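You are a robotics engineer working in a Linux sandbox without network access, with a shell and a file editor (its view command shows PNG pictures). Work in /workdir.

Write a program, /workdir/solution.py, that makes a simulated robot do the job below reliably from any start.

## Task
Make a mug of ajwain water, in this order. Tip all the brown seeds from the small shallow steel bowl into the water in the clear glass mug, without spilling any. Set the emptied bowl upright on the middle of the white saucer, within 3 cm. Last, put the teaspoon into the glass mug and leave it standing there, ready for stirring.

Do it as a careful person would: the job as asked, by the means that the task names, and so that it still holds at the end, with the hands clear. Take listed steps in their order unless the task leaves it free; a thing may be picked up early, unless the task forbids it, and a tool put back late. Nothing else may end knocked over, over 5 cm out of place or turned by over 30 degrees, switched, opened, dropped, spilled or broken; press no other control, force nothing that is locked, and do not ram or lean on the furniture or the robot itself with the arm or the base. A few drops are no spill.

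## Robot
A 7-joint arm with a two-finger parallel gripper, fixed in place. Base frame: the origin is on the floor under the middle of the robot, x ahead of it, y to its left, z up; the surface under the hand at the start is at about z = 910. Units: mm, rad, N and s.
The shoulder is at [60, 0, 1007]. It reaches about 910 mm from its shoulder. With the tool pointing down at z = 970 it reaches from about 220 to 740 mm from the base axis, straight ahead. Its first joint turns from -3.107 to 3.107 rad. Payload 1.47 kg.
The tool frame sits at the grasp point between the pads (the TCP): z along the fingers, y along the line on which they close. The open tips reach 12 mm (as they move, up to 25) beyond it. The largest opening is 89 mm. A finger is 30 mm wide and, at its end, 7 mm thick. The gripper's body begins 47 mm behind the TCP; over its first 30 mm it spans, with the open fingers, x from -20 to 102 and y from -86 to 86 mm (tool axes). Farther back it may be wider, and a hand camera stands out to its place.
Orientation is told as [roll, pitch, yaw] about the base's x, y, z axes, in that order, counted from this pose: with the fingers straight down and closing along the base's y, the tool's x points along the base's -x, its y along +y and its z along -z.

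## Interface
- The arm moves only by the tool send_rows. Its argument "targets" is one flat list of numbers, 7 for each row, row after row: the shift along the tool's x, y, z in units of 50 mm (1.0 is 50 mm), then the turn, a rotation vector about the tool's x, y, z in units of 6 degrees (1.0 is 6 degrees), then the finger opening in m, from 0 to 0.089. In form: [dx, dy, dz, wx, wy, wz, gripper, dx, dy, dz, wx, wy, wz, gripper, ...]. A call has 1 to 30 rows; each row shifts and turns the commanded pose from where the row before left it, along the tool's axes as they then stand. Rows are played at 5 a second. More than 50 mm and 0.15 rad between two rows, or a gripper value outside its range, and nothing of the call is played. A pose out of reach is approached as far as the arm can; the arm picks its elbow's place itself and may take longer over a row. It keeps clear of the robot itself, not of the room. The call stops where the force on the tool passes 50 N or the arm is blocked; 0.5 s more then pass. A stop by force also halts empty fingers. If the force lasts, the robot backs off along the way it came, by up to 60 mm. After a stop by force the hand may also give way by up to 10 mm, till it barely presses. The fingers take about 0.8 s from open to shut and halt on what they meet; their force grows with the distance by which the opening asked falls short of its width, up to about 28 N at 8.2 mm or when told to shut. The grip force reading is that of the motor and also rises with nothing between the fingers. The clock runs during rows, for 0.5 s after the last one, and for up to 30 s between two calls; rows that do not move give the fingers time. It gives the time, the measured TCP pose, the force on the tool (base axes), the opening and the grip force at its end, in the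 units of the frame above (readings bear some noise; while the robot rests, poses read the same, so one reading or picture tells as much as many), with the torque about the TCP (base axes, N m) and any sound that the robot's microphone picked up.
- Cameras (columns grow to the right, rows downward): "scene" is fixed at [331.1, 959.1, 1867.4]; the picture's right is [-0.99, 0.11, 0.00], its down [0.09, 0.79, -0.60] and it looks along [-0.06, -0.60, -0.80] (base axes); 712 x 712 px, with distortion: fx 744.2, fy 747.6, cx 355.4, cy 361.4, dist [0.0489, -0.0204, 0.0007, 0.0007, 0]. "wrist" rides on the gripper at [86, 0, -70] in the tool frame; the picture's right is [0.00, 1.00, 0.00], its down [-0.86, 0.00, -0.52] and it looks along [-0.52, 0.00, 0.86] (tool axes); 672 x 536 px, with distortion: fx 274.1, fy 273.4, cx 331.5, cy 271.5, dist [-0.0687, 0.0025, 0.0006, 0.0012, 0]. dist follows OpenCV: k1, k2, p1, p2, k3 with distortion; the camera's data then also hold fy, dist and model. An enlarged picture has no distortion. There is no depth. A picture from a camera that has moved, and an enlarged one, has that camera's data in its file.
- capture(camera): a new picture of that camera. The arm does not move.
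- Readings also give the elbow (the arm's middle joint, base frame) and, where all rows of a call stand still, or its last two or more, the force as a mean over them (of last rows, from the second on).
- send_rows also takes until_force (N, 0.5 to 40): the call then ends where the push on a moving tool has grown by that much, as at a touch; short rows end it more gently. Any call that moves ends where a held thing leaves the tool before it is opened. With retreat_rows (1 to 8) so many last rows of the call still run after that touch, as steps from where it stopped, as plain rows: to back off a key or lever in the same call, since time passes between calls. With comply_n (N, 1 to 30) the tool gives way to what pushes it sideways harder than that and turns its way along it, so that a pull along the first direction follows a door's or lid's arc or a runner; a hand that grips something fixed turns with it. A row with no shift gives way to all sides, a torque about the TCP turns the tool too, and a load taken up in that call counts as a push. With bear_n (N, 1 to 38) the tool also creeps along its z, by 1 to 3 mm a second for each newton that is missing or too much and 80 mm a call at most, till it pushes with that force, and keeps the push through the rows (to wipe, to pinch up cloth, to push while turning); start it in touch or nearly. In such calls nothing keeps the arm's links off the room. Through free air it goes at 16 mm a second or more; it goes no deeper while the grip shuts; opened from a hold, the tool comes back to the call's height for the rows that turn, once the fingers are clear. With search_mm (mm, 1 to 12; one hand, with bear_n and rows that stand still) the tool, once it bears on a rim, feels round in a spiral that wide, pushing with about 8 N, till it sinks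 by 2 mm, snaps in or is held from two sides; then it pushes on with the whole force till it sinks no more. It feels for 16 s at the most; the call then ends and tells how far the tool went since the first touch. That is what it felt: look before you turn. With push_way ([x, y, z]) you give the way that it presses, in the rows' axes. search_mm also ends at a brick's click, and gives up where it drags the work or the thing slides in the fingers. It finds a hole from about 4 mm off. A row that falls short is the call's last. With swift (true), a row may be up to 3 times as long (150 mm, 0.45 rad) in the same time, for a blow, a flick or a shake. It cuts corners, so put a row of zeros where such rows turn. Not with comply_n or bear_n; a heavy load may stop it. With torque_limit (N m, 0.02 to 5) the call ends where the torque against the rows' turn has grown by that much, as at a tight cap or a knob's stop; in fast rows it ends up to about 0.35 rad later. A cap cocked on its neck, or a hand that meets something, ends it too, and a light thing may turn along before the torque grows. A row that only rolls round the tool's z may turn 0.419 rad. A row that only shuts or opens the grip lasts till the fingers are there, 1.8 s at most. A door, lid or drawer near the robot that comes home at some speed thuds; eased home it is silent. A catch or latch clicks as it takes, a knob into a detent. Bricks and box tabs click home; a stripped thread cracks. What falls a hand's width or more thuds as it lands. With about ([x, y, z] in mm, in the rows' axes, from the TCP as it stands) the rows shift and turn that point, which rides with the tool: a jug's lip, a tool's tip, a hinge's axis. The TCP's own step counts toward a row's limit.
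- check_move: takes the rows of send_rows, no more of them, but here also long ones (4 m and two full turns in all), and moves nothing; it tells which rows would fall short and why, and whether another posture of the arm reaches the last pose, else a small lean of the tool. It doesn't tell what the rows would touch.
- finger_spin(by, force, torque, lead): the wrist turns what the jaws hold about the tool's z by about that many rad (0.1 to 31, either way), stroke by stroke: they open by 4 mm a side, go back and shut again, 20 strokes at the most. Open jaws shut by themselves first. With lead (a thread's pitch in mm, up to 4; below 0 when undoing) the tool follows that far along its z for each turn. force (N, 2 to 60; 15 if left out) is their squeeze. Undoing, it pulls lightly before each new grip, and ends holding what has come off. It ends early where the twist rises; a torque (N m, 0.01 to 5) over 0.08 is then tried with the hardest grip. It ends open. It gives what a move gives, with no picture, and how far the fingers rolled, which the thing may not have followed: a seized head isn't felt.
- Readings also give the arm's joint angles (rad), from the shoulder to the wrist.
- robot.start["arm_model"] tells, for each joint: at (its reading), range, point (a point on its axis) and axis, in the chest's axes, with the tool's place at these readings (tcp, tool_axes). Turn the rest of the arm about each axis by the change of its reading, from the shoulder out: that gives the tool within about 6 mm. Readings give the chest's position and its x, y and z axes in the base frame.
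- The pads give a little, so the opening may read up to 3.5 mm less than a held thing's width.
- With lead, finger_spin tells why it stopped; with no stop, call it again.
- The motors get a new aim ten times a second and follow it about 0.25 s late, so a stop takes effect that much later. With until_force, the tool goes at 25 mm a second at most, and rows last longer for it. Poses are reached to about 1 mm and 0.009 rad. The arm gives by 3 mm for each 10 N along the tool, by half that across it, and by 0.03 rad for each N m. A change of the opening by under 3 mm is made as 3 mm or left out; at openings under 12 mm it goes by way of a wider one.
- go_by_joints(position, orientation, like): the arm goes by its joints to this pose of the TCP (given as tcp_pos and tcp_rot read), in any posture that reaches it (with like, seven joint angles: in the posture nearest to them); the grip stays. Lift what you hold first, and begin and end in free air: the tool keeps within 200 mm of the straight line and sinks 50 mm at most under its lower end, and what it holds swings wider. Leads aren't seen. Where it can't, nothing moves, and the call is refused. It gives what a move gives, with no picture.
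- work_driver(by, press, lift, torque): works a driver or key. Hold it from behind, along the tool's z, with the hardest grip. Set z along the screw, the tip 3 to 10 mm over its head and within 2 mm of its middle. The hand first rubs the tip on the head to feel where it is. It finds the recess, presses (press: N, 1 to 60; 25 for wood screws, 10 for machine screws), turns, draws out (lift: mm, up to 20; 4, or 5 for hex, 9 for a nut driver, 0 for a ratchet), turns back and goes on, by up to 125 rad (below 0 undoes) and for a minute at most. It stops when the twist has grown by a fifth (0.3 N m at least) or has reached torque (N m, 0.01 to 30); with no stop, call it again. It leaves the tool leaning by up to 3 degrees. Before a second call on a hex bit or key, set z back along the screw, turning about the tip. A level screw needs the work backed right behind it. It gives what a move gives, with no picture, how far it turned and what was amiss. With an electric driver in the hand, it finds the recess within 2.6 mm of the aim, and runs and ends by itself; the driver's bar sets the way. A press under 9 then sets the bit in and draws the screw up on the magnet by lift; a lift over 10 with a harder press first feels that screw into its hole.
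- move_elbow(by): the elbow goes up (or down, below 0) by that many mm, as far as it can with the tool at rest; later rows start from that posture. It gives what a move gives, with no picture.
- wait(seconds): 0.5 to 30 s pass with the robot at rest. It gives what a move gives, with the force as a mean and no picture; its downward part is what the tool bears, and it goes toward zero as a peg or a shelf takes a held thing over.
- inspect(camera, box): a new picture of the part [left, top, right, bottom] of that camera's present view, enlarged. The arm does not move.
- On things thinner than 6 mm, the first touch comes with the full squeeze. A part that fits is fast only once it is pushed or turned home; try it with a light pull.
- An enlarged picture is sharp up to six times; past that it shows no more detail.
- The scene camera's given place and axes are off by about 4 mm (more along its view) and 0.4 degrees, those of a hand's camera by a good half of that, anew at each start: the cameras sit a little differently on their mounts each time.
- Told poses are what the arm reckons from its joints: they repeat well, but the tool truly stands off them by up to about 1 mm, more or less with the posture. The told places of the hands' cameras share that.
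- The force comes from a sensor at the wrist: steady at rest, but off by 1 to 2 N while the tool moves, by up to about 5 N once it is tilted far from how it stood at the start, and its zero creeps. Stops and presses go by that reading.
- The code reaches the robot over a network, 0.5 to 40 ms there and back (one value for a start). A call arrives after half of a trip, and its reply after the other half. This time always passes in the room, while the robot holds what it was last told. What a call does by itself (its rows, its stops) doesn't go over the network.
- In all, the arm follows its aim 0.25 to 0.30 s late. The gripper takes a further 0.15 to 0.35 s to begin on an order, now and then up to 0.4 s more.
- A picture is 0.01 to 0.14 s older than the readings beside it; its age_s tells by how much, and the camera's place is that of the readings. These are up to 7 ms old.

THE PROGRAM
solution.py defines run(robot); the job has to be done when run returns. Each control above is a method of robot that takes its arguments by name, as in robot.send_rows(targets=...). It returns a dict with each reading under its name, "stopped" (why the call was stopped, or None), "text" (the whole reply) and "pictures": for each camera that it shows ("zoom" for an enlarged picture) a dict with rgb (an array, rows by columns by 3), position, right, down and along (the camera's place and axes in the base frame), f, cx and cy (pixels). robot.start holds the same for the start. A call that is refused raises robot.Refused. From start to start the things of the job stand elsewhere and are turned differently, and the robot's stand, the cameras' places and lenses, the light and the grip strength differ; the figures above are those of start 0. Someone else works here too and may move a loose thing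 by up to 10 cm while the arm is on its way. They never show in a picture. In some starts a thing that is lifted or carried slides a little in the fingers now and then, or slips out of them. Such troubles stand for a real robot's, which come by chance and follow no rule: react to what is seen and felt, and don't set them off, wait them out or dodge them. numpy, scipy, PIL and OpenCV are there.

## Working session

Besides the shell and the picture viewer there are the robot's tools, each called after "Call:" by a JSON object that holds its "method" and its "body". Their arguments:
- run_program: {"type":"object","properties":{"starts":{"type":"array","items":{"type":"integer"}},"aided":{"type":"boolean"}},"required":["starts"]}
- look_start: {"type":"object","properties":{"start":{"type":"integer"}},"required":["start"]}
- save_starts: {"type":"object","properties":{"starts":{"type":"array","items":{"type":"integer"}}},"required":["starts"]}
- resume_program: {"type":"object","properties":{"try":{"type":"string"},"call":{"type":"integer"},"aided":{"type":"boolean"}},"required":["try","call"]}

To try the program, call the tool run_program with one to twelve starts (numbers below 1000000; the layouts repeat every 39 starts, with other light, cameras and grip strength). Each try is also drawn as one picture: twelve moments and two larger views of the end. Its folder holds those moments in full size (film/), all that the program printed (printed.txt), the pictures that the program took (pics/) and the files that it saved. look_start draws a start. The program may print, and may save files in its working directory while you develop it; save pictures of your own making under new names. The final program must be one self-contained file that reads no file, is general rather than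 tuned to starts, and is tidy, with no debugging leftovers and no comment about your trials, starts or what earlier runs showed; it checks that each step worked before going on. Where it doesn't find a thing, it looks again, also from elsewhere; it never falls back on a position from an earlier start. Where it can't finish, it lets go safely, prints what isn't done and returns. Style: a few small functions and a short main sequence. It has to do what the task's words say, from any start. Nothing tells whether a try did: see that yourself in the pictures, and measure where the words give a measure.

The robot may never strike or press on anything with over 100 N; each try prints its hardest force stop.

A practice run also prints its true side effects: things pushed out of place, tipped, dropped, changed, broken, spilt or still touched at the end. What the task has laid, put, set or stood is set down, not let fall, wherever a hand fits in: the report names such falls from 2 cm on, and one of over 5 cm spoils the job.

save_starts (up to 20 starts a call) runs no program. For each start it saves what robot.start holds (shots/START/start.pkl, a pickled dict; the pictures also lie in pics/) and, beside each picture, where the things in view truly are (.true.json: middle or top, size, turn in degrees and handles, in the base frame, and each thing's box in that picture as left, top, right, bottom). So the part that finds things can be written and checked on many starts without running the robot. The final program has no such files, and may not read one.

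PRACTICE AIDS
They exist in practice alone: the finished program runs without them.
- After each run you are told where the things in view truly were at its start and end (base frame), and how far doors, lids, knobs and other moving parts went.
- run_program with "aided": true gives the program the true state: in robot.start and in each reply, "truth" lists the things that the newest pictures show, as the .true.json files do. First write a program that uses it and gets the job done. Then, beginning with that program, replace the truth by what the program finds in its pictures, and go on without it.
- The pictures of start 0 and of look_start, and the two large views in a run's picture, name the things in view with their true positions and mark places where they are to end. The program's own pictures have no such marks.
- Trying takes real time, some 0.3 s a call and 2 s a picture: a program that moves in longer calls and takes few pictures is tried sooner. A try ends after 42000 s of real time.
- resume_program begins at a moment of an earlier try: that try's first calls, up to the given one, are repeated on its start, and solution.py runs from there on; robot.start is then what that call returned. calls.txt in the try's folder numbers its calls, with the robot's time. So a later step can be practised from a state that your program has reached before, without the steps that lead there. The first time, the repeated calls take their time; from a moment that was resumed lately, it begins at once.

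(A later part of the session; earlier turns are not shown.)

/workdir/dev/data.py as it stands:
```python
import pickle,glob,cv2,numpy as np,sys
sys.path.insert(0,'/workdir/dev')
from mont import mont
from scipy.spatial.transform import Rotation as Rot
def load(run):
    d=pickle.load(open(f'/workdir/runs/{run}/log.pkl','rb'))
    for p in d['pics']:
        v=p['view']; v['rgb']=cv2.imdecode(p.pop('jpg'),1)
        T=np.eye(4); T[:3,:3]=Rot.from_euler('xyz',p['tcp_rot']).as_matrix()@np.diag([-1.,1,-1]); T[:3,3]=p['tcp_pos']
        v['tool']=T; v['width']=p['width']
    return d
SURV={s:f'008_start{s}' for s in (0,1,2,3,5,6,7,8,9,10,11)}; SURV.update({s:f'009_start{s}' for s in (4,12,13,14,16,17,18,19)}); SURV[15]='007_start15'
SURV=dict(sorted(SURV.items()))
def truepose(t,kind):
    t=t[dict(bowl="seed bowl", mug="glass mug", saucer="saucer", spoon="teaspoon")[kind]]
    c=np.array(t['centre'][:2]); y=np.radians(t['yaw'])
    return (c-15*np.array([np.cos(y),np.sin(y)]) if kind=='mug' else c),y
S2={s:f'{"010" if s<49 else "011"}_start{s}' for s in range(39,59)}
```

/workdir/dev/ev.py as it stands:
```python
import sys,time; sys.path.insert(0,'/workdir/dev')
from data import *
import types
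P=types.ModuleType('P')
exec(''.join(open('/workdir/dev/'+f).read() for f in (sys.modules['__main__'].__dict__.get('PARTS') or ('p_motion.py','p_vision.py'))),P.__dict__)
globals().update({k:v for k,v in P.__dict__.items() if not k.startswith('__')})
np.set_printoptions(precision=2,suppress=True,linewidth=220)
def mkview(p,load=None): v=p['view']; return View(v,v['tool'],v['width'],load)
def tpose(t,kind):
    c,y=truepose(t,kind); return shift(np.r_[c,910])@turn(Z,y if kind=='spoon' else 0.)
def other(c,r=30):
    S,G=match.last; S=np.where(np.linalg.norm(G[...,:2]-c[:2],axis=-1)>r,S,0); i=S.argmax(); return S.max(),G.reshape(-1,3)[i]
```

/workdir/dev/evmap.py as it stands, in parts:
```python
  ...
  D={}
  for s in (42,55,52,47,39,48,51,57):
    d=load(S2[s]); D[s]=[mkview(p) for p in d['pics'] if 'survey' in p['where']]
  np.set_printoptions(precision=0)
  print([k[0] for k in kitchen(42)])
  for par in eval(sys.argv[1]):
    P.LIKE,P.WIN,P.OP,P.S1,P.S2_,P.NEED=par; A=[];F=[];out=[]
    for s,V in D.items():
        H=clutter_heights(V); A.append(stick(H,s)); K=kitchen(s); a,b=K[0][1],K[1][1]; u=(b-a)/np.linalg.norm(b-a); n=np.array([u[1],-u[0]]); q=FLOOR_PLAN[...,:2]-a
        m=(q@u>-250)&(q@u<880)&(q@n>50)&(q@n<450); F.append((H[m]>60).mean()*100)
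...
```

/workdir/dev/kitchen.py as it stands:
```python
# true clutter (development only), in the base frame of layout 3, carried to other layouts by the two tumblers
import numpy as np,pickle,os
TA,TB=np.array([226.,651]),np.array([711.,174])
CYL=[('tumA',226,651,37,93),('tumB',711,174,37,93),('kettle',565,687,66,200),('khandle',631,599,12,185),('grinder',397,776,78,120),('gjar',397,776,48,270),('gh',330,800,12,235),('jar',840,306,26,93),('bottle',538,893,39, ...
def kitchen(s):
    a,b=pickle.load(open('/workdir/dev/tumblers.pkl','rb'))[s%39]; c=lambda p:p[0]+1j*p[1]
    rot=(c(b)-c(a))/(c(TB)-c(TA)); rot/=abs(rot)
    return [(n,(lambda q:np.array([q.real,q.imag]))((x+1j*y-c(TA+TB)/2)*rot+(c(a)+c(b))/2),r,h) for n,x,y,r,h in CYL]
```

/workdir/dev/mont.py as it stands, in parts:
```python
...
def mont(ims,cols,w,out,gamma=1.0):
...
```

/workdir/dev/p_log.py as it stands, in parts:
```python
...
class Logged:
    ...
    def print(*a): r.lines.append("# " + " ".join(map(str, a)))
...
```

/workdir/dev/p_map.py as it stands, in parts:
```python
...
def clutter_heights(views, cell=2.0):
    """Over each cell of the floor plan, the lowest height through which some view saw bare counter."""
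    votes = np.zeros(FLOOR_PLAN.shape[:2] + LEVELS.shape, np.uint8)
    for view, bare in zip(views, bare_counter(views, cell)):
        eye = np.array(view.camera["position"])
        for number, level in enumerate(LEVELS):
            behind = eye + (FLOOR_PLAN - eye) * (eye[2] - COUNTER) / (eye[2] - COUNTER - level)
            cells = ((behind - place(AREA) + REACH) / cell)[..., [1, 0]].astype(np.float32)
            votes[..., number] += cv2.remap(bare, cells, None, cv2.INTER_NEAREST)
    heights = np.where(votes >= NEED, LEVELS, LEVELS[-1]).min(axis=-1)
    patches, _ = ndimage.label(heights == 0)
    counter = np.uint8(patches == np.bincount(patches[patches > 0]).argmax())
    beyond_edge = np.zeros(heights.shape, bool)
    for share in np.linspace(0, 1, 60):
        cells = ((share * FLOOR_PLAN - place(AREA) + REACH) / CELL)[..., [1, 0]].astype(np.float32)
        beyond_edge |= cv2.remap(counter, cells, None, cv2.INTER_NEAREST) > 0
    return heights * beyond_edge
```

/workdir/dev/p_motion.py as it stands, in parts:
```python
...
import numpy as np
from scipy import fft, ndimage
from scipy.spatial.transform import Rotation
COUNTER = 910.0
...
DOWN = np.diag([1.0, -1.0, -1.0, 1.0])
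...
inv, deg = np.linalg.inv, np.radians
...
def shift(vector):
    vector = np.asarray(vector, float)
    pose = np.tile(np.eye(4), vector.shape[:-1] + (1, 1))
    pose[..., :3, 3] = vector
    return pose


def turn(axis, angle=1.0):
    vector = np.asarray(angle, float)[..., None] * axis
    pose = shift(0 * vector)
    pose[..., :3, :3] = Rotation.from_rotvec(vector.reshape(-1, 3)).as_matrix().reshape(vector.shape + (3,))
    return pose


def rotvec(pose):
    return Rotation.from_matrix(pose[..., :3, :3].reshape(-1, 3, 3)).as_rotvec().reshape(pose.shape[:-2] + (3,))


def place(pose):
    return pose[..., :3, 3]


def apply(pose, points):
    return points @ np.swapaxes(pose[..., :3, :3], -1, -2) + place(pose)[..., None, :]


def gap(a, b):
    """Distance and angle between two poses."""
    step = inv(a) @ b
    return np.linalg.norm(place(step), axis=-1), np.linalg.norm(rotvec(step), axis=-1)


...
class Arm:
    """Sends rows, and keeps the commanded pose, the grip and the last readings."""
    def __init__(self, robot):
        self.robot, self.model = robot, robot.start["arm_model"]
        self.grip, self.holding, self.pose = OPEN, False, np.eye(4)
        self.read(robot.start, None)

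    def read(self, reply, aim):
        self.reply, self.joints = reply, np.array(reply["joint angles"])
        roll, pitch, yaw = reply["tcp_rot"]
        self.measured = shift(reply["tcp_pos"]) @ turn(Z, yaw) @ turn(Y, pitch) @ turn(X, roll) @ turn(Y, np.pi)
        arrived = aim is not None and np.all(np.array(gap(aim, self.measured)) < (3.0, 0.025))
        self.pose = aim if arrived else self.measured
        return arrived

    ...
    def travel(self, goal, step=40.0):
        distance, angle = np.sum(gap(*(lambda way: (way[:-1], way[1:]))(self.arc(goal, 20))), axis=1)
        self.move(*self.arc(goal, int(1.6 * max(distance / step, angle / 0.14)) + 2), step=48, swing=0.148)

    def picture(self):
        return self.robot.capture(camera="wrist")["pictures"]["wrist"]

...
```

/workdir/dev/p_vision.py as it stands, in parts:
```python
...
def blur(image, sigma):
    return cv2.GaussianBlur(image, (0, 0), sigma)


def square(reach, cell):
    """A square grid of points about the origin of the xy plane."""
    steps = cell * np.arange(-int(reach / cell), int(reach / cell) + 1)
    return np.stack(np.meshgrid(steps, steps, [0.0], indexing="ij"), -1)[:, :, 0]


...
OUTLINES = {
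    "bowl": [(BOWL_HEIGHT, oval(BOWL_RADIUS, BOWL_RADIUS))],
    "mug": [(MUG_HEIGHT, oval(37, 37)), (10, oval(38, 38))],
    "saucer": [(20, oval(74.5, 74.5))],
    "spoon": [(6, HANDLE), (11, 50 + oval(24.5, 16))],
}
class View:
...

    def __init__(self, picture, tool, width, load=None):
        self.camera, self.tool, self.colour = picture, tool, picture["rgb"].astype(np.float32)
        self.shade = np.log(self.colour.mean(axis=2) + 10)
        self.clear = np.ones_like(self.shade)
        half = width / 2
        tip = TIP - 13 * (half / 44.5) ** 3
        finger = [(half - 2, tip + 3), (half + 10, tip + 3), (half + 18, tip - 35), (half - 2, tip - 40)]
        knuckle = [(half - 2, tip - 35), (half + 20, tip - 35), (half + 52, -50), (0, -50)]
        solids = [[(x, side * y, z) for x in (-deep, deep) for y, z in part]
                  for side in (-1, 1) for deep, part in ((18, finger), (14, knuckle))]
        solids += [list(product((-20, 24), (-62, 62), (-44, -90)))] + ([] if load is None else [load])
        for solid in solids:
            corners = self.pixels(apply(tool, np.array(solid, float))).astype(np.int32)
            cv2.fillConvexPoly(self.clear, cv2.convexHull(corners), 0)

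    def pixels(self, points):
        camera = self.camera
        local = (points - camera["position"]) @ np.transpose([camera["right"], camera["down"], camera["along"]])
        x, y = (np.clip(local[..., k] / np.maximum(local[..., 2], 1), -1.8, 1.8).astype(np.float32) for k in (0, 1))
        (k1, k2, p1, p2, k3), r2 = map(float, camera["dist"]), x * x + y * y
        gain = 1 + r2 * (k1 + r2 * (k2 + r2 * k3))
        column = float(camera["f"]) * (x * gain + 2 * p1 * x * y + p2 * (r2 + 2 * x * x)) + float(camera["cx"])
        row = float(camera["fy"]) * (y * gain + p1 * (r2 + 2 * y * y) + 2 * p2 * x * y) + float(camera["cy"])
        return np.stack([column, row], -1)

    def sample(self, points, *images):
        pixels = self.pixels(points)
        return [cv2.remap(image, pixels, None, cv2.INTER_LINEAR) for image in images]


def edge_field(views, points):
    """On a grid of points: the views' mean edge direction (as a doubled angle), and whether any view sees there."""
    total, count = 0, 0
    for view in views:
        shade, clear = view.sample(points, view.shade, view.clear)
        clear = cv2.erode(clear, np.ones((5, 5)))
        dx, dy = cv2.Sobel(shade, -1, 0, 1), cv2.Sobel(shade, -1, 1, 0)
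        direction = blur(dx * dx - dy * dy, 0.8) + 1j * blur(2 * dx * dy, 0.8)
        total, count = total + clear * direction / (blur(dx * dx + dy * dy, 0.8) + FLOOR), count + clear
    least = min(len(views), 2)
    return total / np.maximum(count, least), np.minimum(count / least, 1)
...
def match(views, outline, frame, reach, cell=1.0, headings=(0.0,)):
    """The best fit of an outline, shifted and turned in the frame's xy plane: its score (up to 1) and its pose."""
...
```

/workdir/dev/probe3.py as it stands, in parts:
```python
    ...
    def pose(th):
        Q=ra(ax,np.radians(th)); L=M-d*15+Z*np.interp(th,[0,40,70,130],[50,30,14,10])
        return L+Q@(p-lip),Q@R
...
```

View /tmp/m.png

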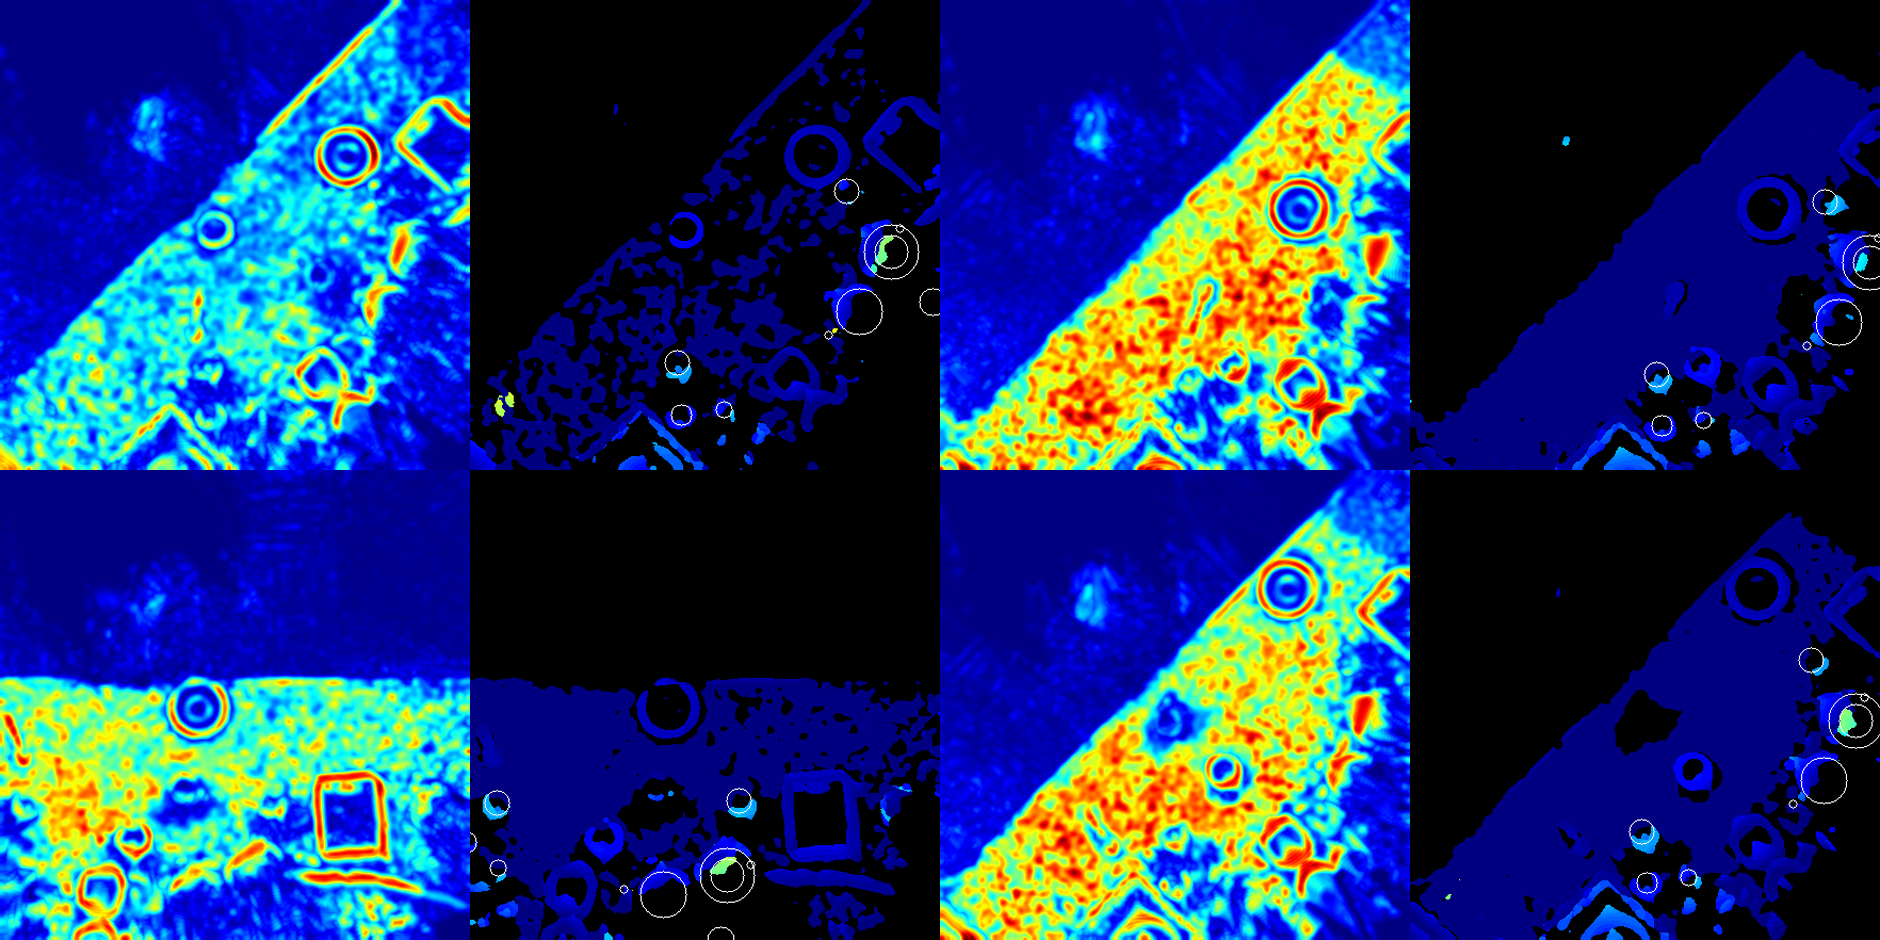

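```bash
cd /workdir; cat > dev/probe6.py <<'E'
def survey_pose(bearing, reach, tilt, h=340):
    return shift([60,0,0]) @ turn(Z, bearing) @ shift([reach, 0, COUNTER + h]) @ turn(Y, -tilt) @ DOWN
def job(robot):
    arm = Arm(robot)
    fan = deg(np.arange(-50,101,25))
    here = np.arctan2(arm.pose[1,3], arm.pose[0,3]-60)
    arm.travel(survey_pose(np.clip(here, fan[0], deg(85)), 390, deg(42)))
    arm.read(arm.robot.move_elbow(by=200), arm.pose)
    def survey():
        for b in fan[::-1]:
            arm.travel(survey_pose(b, 390, deg(42))); arm.picture()
        for b in deg(np.arange(-35,86,30)):
            arm.travel(survey_pose(b, 290, deg(20))); arm.picture()
        for b in deg(np.arange(90,-40,-18)):
            arm.travel(survey_pose(b, 600, deg(48), 360)); arm.picture()
    survey()
E
cat dev/p_motion.py dev/probe6.py dev/p_log.py > solution.py
```

```text
(no output)
```

Call:
{"method": "run_program", "body": {"starts": [81,87,91,94], "aided": true}}

```text
start 81: the program ran to its end; ended at 53 s after 42 calls; force stops 0; side effects: none; picture: runs/012_start81/film.png
truly, at the start (base frame, mm): seed bowl middle [332.0, 193.0, 929.0], turned -5.0 degrees; glass mug middle [449.0, 472.0, 955.0], turned -126.0 degrees; saucer middle [127.0, 559.0, 920.0], turned -45.0 degrees; teaspoon middle [568.0, 144.0, 918.0], turned -7.0 degrees; glass mug top [457.0, 484.0, 919.0], turned -126.0 degrees; steel tumbler middle [226.0, 651.0, 957.0], turned -45.0 degrees
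truly, at the end (base frame, mm): seed bowl middle [332.0, 193.0, 929.0], turned -5.0 degrees; glass mug middle [449.0, 472.0, 955.0], turned -126.0 degrees; saucer middle [127.0, 559.0, 920.0], turned -45.0 degrees; teaspoon middle [568.0, 144.0, 918.0], turned -7.0 degrees; glass mug top [457.0, 484.0, 919.0], turned -126.0 degrees
truly, parts that move: kitchen scale tare button slides from 0 (shut) to 2 (open) mm: -0 at the start, -0 to -0 on the way, -0 at the end; grinder dial turns from 0 (shut) to 144 (open) degrees: 0 at the start, 0 to 0 on the way, 0 at the end; kettle lid turns from 0 (shut) to 82 (open) degrees: -0 at the start, -0 to -0 on the way, -0 at the end; kettle switch turns from 0 (shut) to 14 (open) degrees: 0 at the start, 0 to 0 on the way, 0 at the end

start 87: the program ran to its end; ended at 56 s after 42 calls; force stops 0; side effects: none; picture: runs/012_start87/film.png
truly, at the start (base frame, mm): seed bowl middle [356.0, 202.0, 929.0], turned 13.0 degrees; glass mug middle [516.0, 434.0, 955.0], turned -61.0 degrees; saucer middle [69.0, 535.0, 920.0], turned -112.0 degrees; teaspoon middle [614.0, 268.0, 918.0], turned -34.0 degrees; glass mug top [509.0, 447.0, 919.0], turned -61.0 degrees
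truly, at the end (base frame, mm): seed bowl middle [356.0, 202.0, 929.0], turned 13.0 degrees; glass mug middle [516.0, 434.0, 955.0], turned -61.0 degrees; saucer middle [69.0, 535.0, 920.0], turned -112.0 degrees; teaspoon middle [614.0, 268.0, 918.0], turned -34.0 degrees; glass mug top [509.0, 447.0, 919.0], turned -61.0 degrees
truly, parts that move: kitchen scale tare button slides from 0 (shut) to 2 (open) mm: -0 at the start, -0 to -0 on the way, -0 at the end; grinder dial turns from 0 (shut) to 144 (open) degrees: 0 at the start, 0 to 0 on the way, 0 at the end; kettle lid turns from 0 (shut) to 82 (open) degrees: -0 at the start, -0 to -0 on the way, -0 at the end; kettle switch turns from 0 (shut) to 14 (open) degrees: 0 at the start, 0 to 0 on the way, 0 at the end

start 91: the program ran to its end; ended at 57 s after 43 calls; force stops 0; side effects: none; picture: runs/012_start91/film.png
truly, at the start (base frame, mm): seed bowl middle [721.0, -32.0, 929.0], turned 38.0 degrees; glass mug middle [586.0, 122.0, 955.0], turned 66.0 degrees; saucer middle [356.0, 148.0, 920.0], turned -160.0 degrees; teaspoon middle [448.0, -361.0, 918.0], turned 22.0 degrees
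truly, at the end (base frame, mm): seed bowl middle [721.0, -32.0, 929.0], turned 38.0 degrees; saucer middle [356.0, 148.0, 920.0], turned -160.0 degrees; teaspoon middle [448.0, -361.0, 918.0], turned 22.0 degrees; steel tumbler middle [625.0, -330.0, 957.0], turned -90.0 degrees; jar lid middle [810.0, -328.0, 995.0], turned -102.0 degrees; tea strainer middle [685.0, -420.0, 934.0], turned -2.0 degrees; ajwain jar middle [810.0, -328.0, 955.0], turned -102.0 degrees; jar lid middle [875.0, -380.0, 995.0], turned -84.0 degrees
truly, parts that move: grinder dial turns from 0 (shut) to 144 (open) degrees: 0 at the start, 0 to 0 on the way, 0 at the end; kitchen scale tare button slides from 0 (shut) to 2 (open) mm: -0 at the start, -0 to -0 on the way, -0 at the end; kettle lid turns from 0 (shut) to 82 (open) degrees: -0 at the start, -0 to -0 on the way, -0 at the end; kettle switch turns from 0 (shut) to 14 (open) degrees: 0 at the start, 0 to 0 on the way, 0 at the end

start 94: the program ran to its end; ended at 52 s after 42 calls; force stops 0; side effects: none; picture: runs/012_start94/film.png
truly, at the start (base frame, mm): seed bowl middle [711.0, 403.0, 929.0], turned -151.0 degrees; glass mug middle [507.0, 637.0, 955.0], turned -136.0 degrees; saucer middle [280.0, 595.0, 920.0], turned -134.0 degrees; teaspoon middle [557.0, 317.0, 918.0], turned 163.0 degrees; glass mug top [518.0, 647.0, 919.0], turned -136.0 degrees
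truly, at the end (base frame, mm): seed bowl middle [711.0, 403.0, 929.0], turned -151.0 degrees; glass mug middle [507.0, 637.0, 955.0], turned -136.0 degrees; saucer middle [280.0, 595.0, 920.0], turned -134.0 degrees; teaspoon middle [557.0, 317.0, 918.0], turned 163.0 degrees; glass mug top [518.0, 647.0, 919.0], turned -136.0 degrees
truly, parts that move: kitchen scale tare button slides from 0 (shut) to 2 (open) mm: -0 at the start, -0 to -0 on the way, -0 at the end; grinder dial turns from 0 (shut) to 144 (open) degrees: 0 at the start, 0 to 0 on the way, 0 at the end; kettle lid turns from 0 (shut) to 82 (open) degrees: -0 at the start, -0 to -0 on the way, -0 at the end; kettle switch turns from 0 (shut) to 14 (open) degrees: 0 at the start, 0 to 0 on the way, 0 at the end
```

```bash
cd /workdir; sed -i 's/for s in (42,55,52,47,39,48,51,57):/for s in (81,87,91,94):/; s/d=load(S2\[s\]); D/d=load(f"012_start{s}"); D/; s/A=\[\];F=\[\];out=\[\]/A=[];F=[]/; s/^  np.set_printoptions(precision=0)/  np.set_printoptions(precision=0); out=[]/' dev/evmap.py; python3 dev/evmap.py "[(.5,5,15,1,3,1),(.5,5,13,1,3,2)]"
```

```text
['tumA', 'tumB', 'kettle', 'khandle', 'grinder', 'gjar', 'gh', 'jar', 'bottle', 'strainer']
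(0.5, 5, 15, 1, 3, 1) [36. 49. 12. 54. 49. 22. 14. 26.  0. 20.] [30. 28.  3. 31. 37. 15.  7. 18.  0. 10.] [ 9. 19.  1.  2.]
(0.5, 5, 13, 1, 3, 2) [171. 822. 500. 529. 327. 297. 191. 842. 406. 922.] [ 93. 428. 214. 246. 137. 113.  68. 414. 155. 454.] [0. 0. 1. 2.]
```

View /tmp/m.png

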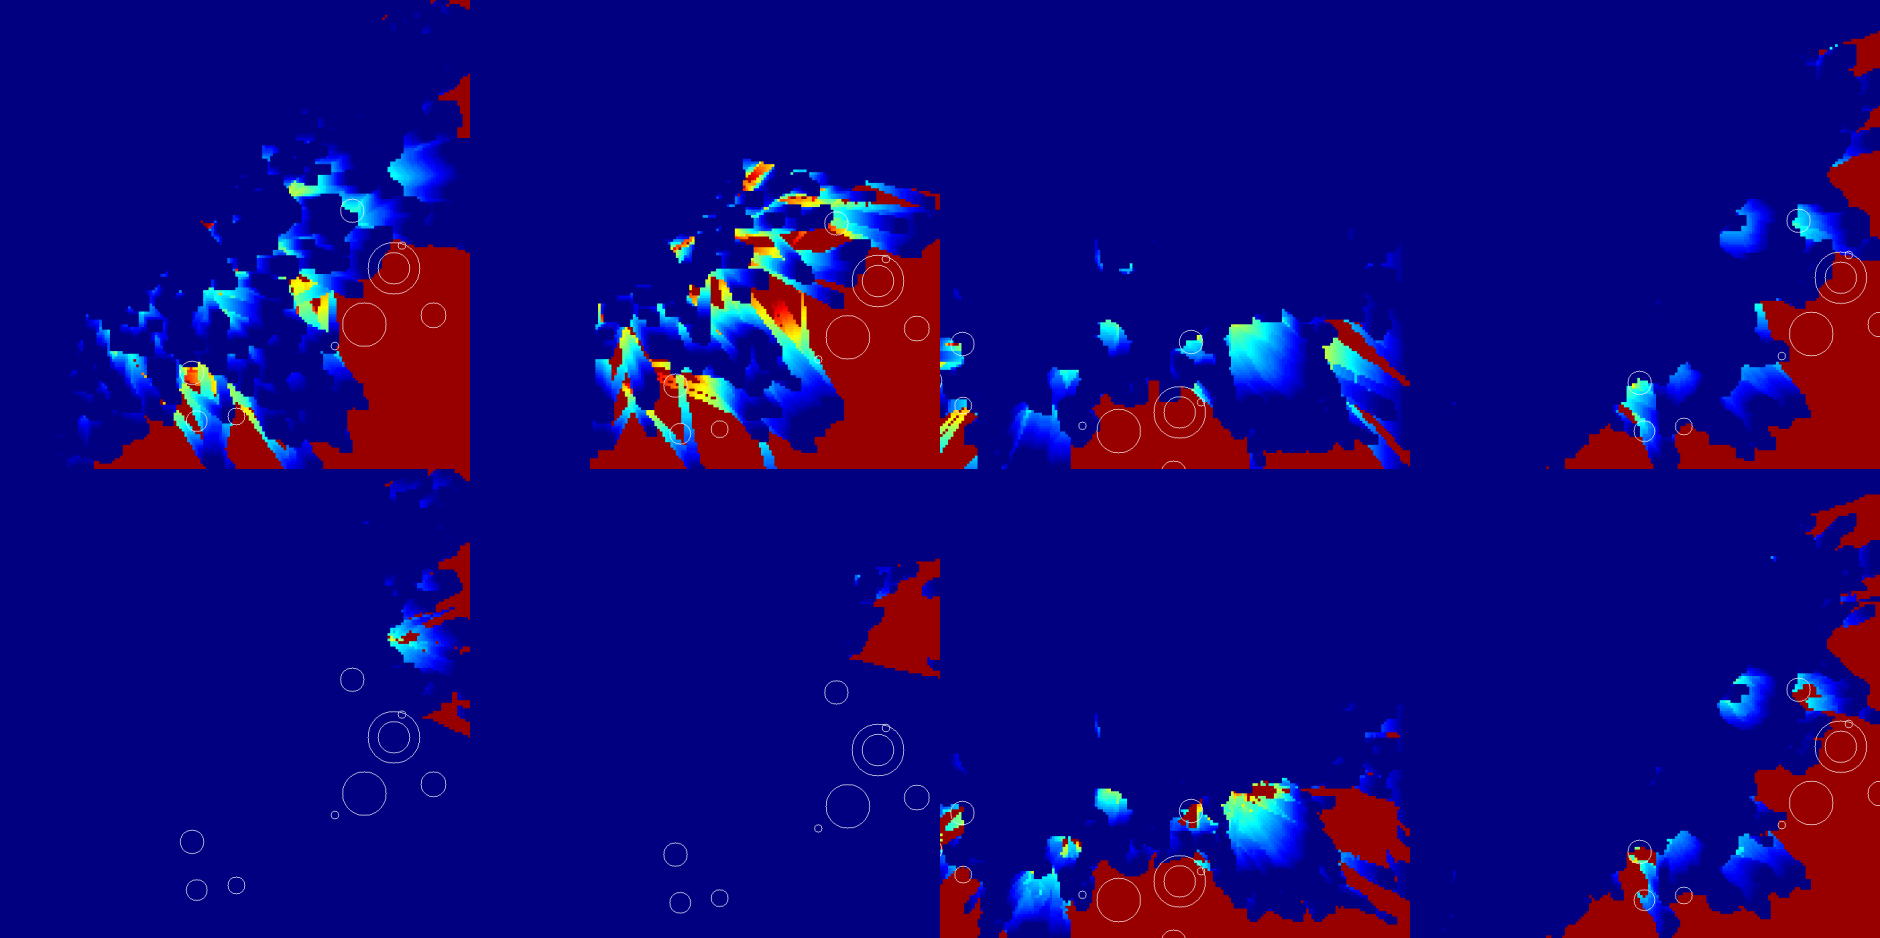

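```bash
cd /workdir; cat > /tmp/a.py <<'E'
PARTS=('p_motion.py','p_vision.py','p_map.py')
import sys; sys.path.insert(0,'dev')
from ev import *
out=[]
for r in ('012_start81','012_start87','012_start94','010_start42'):
    d=load(r); V=[mkview(p) for p in d['pics'] if 'survey' in p['where']]
    pts=apply(shift([480,250,910]),square(80,1.)); G=[]
    for v in V:
        a,c=v.sample(pts,v.shade,v.clear)
        if c.mean()>.97: G.append(blur(a,1.5)-blur(a,6))
    o=[]
    for g in G[1:]:
        m=cv2.matchTemplate(G[0],g[12:-12,12:-12],cv2.TM_CCOEFF_NORMED); o.append(f'{m.max():.2f}{np.array(np.unravel_index(m.argmax(),m.shape))-12}')
    print(r,*o)
    out.append(V[3].camera['rgb'][60:300,180:480,::-1])
mont(out,4,450,'/tmp/m.png',.7)
E
python3 /tmp/a.py
```

```text
012_start81 0.89[1 8] 0.86[1 4] 0.91[3 1] 0.92[6 0] 0.90[10  0]
012_start87 0.69[-3  9] 0.79[-1  5] 0.84[2 3] 0.74[5 4] 0.57[7 5]
012_start94 0.64[0 0] 0.70[0 0] 0.79[ 0 -1] 0.76[-1 -1] 0.71[-1  0]
010_start42 0.76[3 4] 0.73[0 2] 0.80[0 0] 0.79[ 0 -3] 0.79[ 2 -4]
```

View /tmp/m.png

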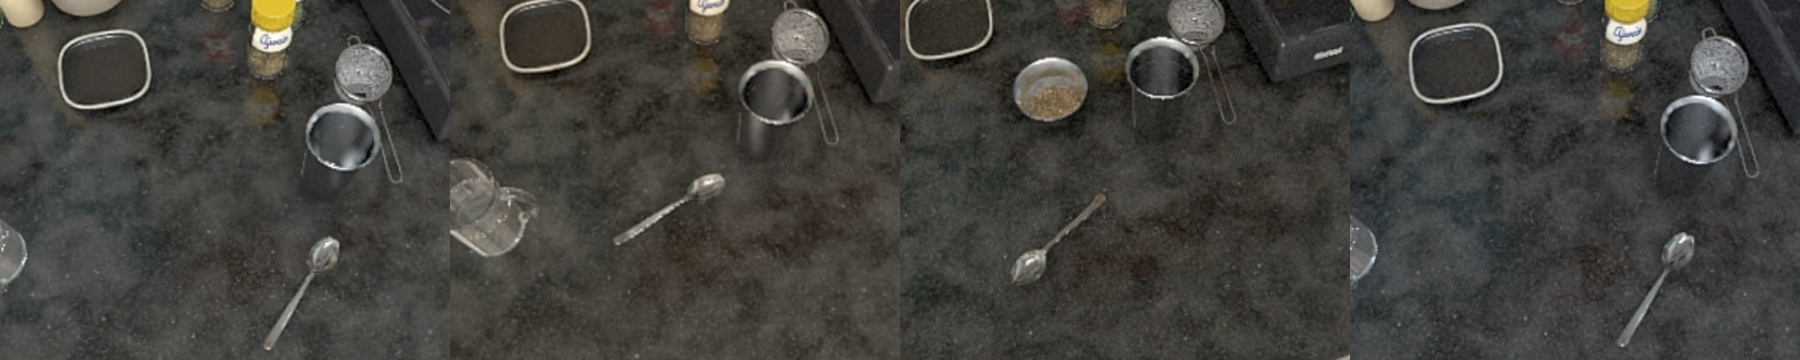

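```bash
cd /workdir; sed -i 's/^from scipy import fft, ndimage$/from scipy import fft, ndimage, optimize/' dev/p_motion.py; python3 - <<'E'
s=open('dev/p_vision.py').read()
s=s.replace('''    def __init__(self, picture, tool, width, load=None):
        self.camera, self.tool, self.colour = picture, tool, picture["rgb"].astype(np.float32)
''','''    def __init__(self, picture, tool, width, mount, load=None):
        self.camera, self.tool, self.mount = picture, tool, mount
        self.told = shift(picture["position"])
        self.told[:3, :3] = np.transpose([picture["right"], picture["down"], picture["along"]])
        self.colour = picture["rgb"].astype(np.float32)
''')
s=s.replace('''        camera = self.camera
        local = (points - camera["position"]) @ np.transpose([camera["right"], camera["down"], camera["along"]])
''','''        camera, local = self.camera, apply(inv(self.told @ self.mount), points)
''')
s=s.replace('''def edge_field(''','''def calibrate(views):
    """Corrects the camera's seat on its mount so that all views agree on the counter's grain."""
    points, grains = apply(shift([400, 250, COUNTER]), square(500, 6.0)), []
    for view in views:
        grain = blur(view.shade, 2) - blur(view.shade, 6)
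        grains.append(cv2.erode(view.clear, np.ones((15, 15))) * grain / np.sqrt(blur(grain * grain, 8) + 1e-4))

    def agreement(error):
        for view in views:
            view.mount = shift(2.5 * error[:3]) @ turn(deg(0.25) * error[3:])
        laid = np.array([view.sample(points, grain)[0] for view, grain in zip(views, grains)], float)
        return np.sum(laid.sum(axis=0) ** 2) / np.sum(laid ** 2) - PRIOR * error @ error

    agreement(optimize.minimize(lambda error: -agreement(error), np.zeros(6), tol=1e-3, options={"eps": 0.03, "maxiter": 25}).x)
    return views[0].mount
PRIOR=0.002

def edge_field(''')
open('dev/p_vision.py','w').write(s)
E
sed -i "s/return View(v,v\['tool'\],v\['width'\],load)/return View(v,v['tool'],v['width'],np.eye(4) if mount is None else mount,load)/; s/def mkview(p,load=None)/def mkview(p,load=None,mount=None)/" dev/ev.py
cat > /tmp/a.py <<'E'
import sys; sys.path.insert(0,'dev')
from ev import *
np.set_printoptions(precision=1)
def errs(V,t):
    o=[]
    for kind in ('bowl','mug','saucer'):
        T=tpose(t,kind); sc,pose=match(V,OUTLINES[kind],T,12,1.); o+=[sc,gap(T,pose)[0]]
    return np.array(o)
A=[]
for r in ['012_start81','012_start87']+list(S2.values())[::2]:
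    d=load(r); Ps=[p for p in d['pics'] if 'survey' in p['where']][:12]; V=[mkview(p) for p in Ps]; t=Ps[-1]['truth']
    a=errs(V,t); t0=time.time(); m=calibrate(V); t1=time.time()-t0; b=errs(V,t); A.append([a,b])
    print(r,place(m),np.degrees(rotvec(m)),a[1::2],b[1::2],f'mug {a[2]:.2f} {b[2]:.2f} {t1:.1f}s')
print(np.mean(A,0).round(2).tolist())
E
python3 /tmp/a.py
```

```text
012_start81 [ 0.9  0.9 -6.7] [-0.1  0.1 -0. ] [2.  4.1 3.6] [1.  1.  1.4] mug 0.40 0.50 4.3s
012_start87 [ 1.4  0.6 -5.5] [ 0.   0.1 -0.4] [1.  3.2 3.2] [2.2 0.  1. ] mug 0.33 0.48 3.2s
010_start39 [-0.3  1.4 -2.1] [-0.1  0.1  0.1] [1.4 1.4 2. ] [2.  0.  1.4] mug 0.57 0.60 5.8s
010_start41 [-0.4 -1.6  1.3] [0.  0.2 0.1] [1.4 1.4 3.6] [0. 0. 2.] mug 0.58 0.57 3.9s
010_start43 [-1.2  1.1  1.4] [ 0.1  0.1 -0.2] [5.  4.1 2.8] [2.  3.6 2. ] mug 0.55 0.54 4.4s
010_start45 [ 1.8 -0.3 -0.3] [-0.   0.  -0.2] [3.2 1.4 2. ] [2.  2.2 2.8] mug 0.61 0.64 3.0s
010_start47 [ 2.4 -0.2 -3.3] [ 0.1 -0.1 -0. ] [2.8 1.  2. ] [0.  2.2 1. ] mug 0.57 0.59 3.5s
011_start49 [ 2.4 -0.8  4.7] [ 0.  0. -0.] [4.1 2.2 2.2] [3.2 4.2 2. ] mug 0.61 0.67 4.5s
011_start51 [-2.1 -0.8 -3. ] [ 0.  -0.1  0.1] [1.  3.2 1.4] [1.  1.4 2.2] mug 0.41 0.47 3.1s
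011_start53 [ 0.   1.  -0.1] [ 0.1  0.1 -0.3] [2.8 3.2 4.1] [3.2 4.  3. ] mug 0.51 0.52 5.4s
011_start55 [ 2.6  1.  -0. ] [-0.   0.   0.3] [4.5 7.1 3.6] [1. 5. 0.] mug 0.45 0.46 4.1s
011_start57 [1.4 0.5 0.6] [-0.1  0.   0.1] [2.2 1.  1. ] [2.2 1.  0. ] mug 0.62 0.62 3.4s
[[0.85, 2.62, 0.52, 2.77, 0.94, 2.63], [0.94, 1.65, 0.55, 2.06, 0.98, 1.57]]
```

```bash
cd /workdir; sed -i 's/eye = np.array(view.camera\["position"\])/eye = place(view.told @ view.mount)/' dev/p_map.py; python3 - <<'E'
s=open('dev/evmap.py').read()
s=s.replace("""if 'survey' in p['where']]""","""if 'survey' in p['where']]; calibrate(D[s][:12])
    for v in D[s]: v.mount=D[s][0].mount""").replace("P.NEED=par","P.NEED,NV=par").replace("clutter_heights(V)","clutter_heights(V[:NV])")
open('dev/evmap.py','w').write(s)
E
python3 dev/evmap.py "[(.5,5,13,1,3,1,12),(.5,5,13,1,3,2,20)]"
```

```text
['tumA', 'tumB', 'kettle', 'khandle', 'grinder', 'gjar', 'gh', 'jar', 'bottle', 'strainer']
(0.5, 5, 13, 1, 3, 1, 12) [44. 53. 15. 59. 56. 27.  6. 28.  0.  3.] [32. 33.  7. 39. 47. 20.  3. 25.  0.  1.] [3. 1. 1. 1.]
(0.5, 5, 13, 1, 3, 2, 20) [33. 53.  6. 55. 39. 11. 12. 27.  0. 16.] [29. 34.  3. 43. 36.  9.  5. 25.  0.  7.] [3. 2. 1. 2.]
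```

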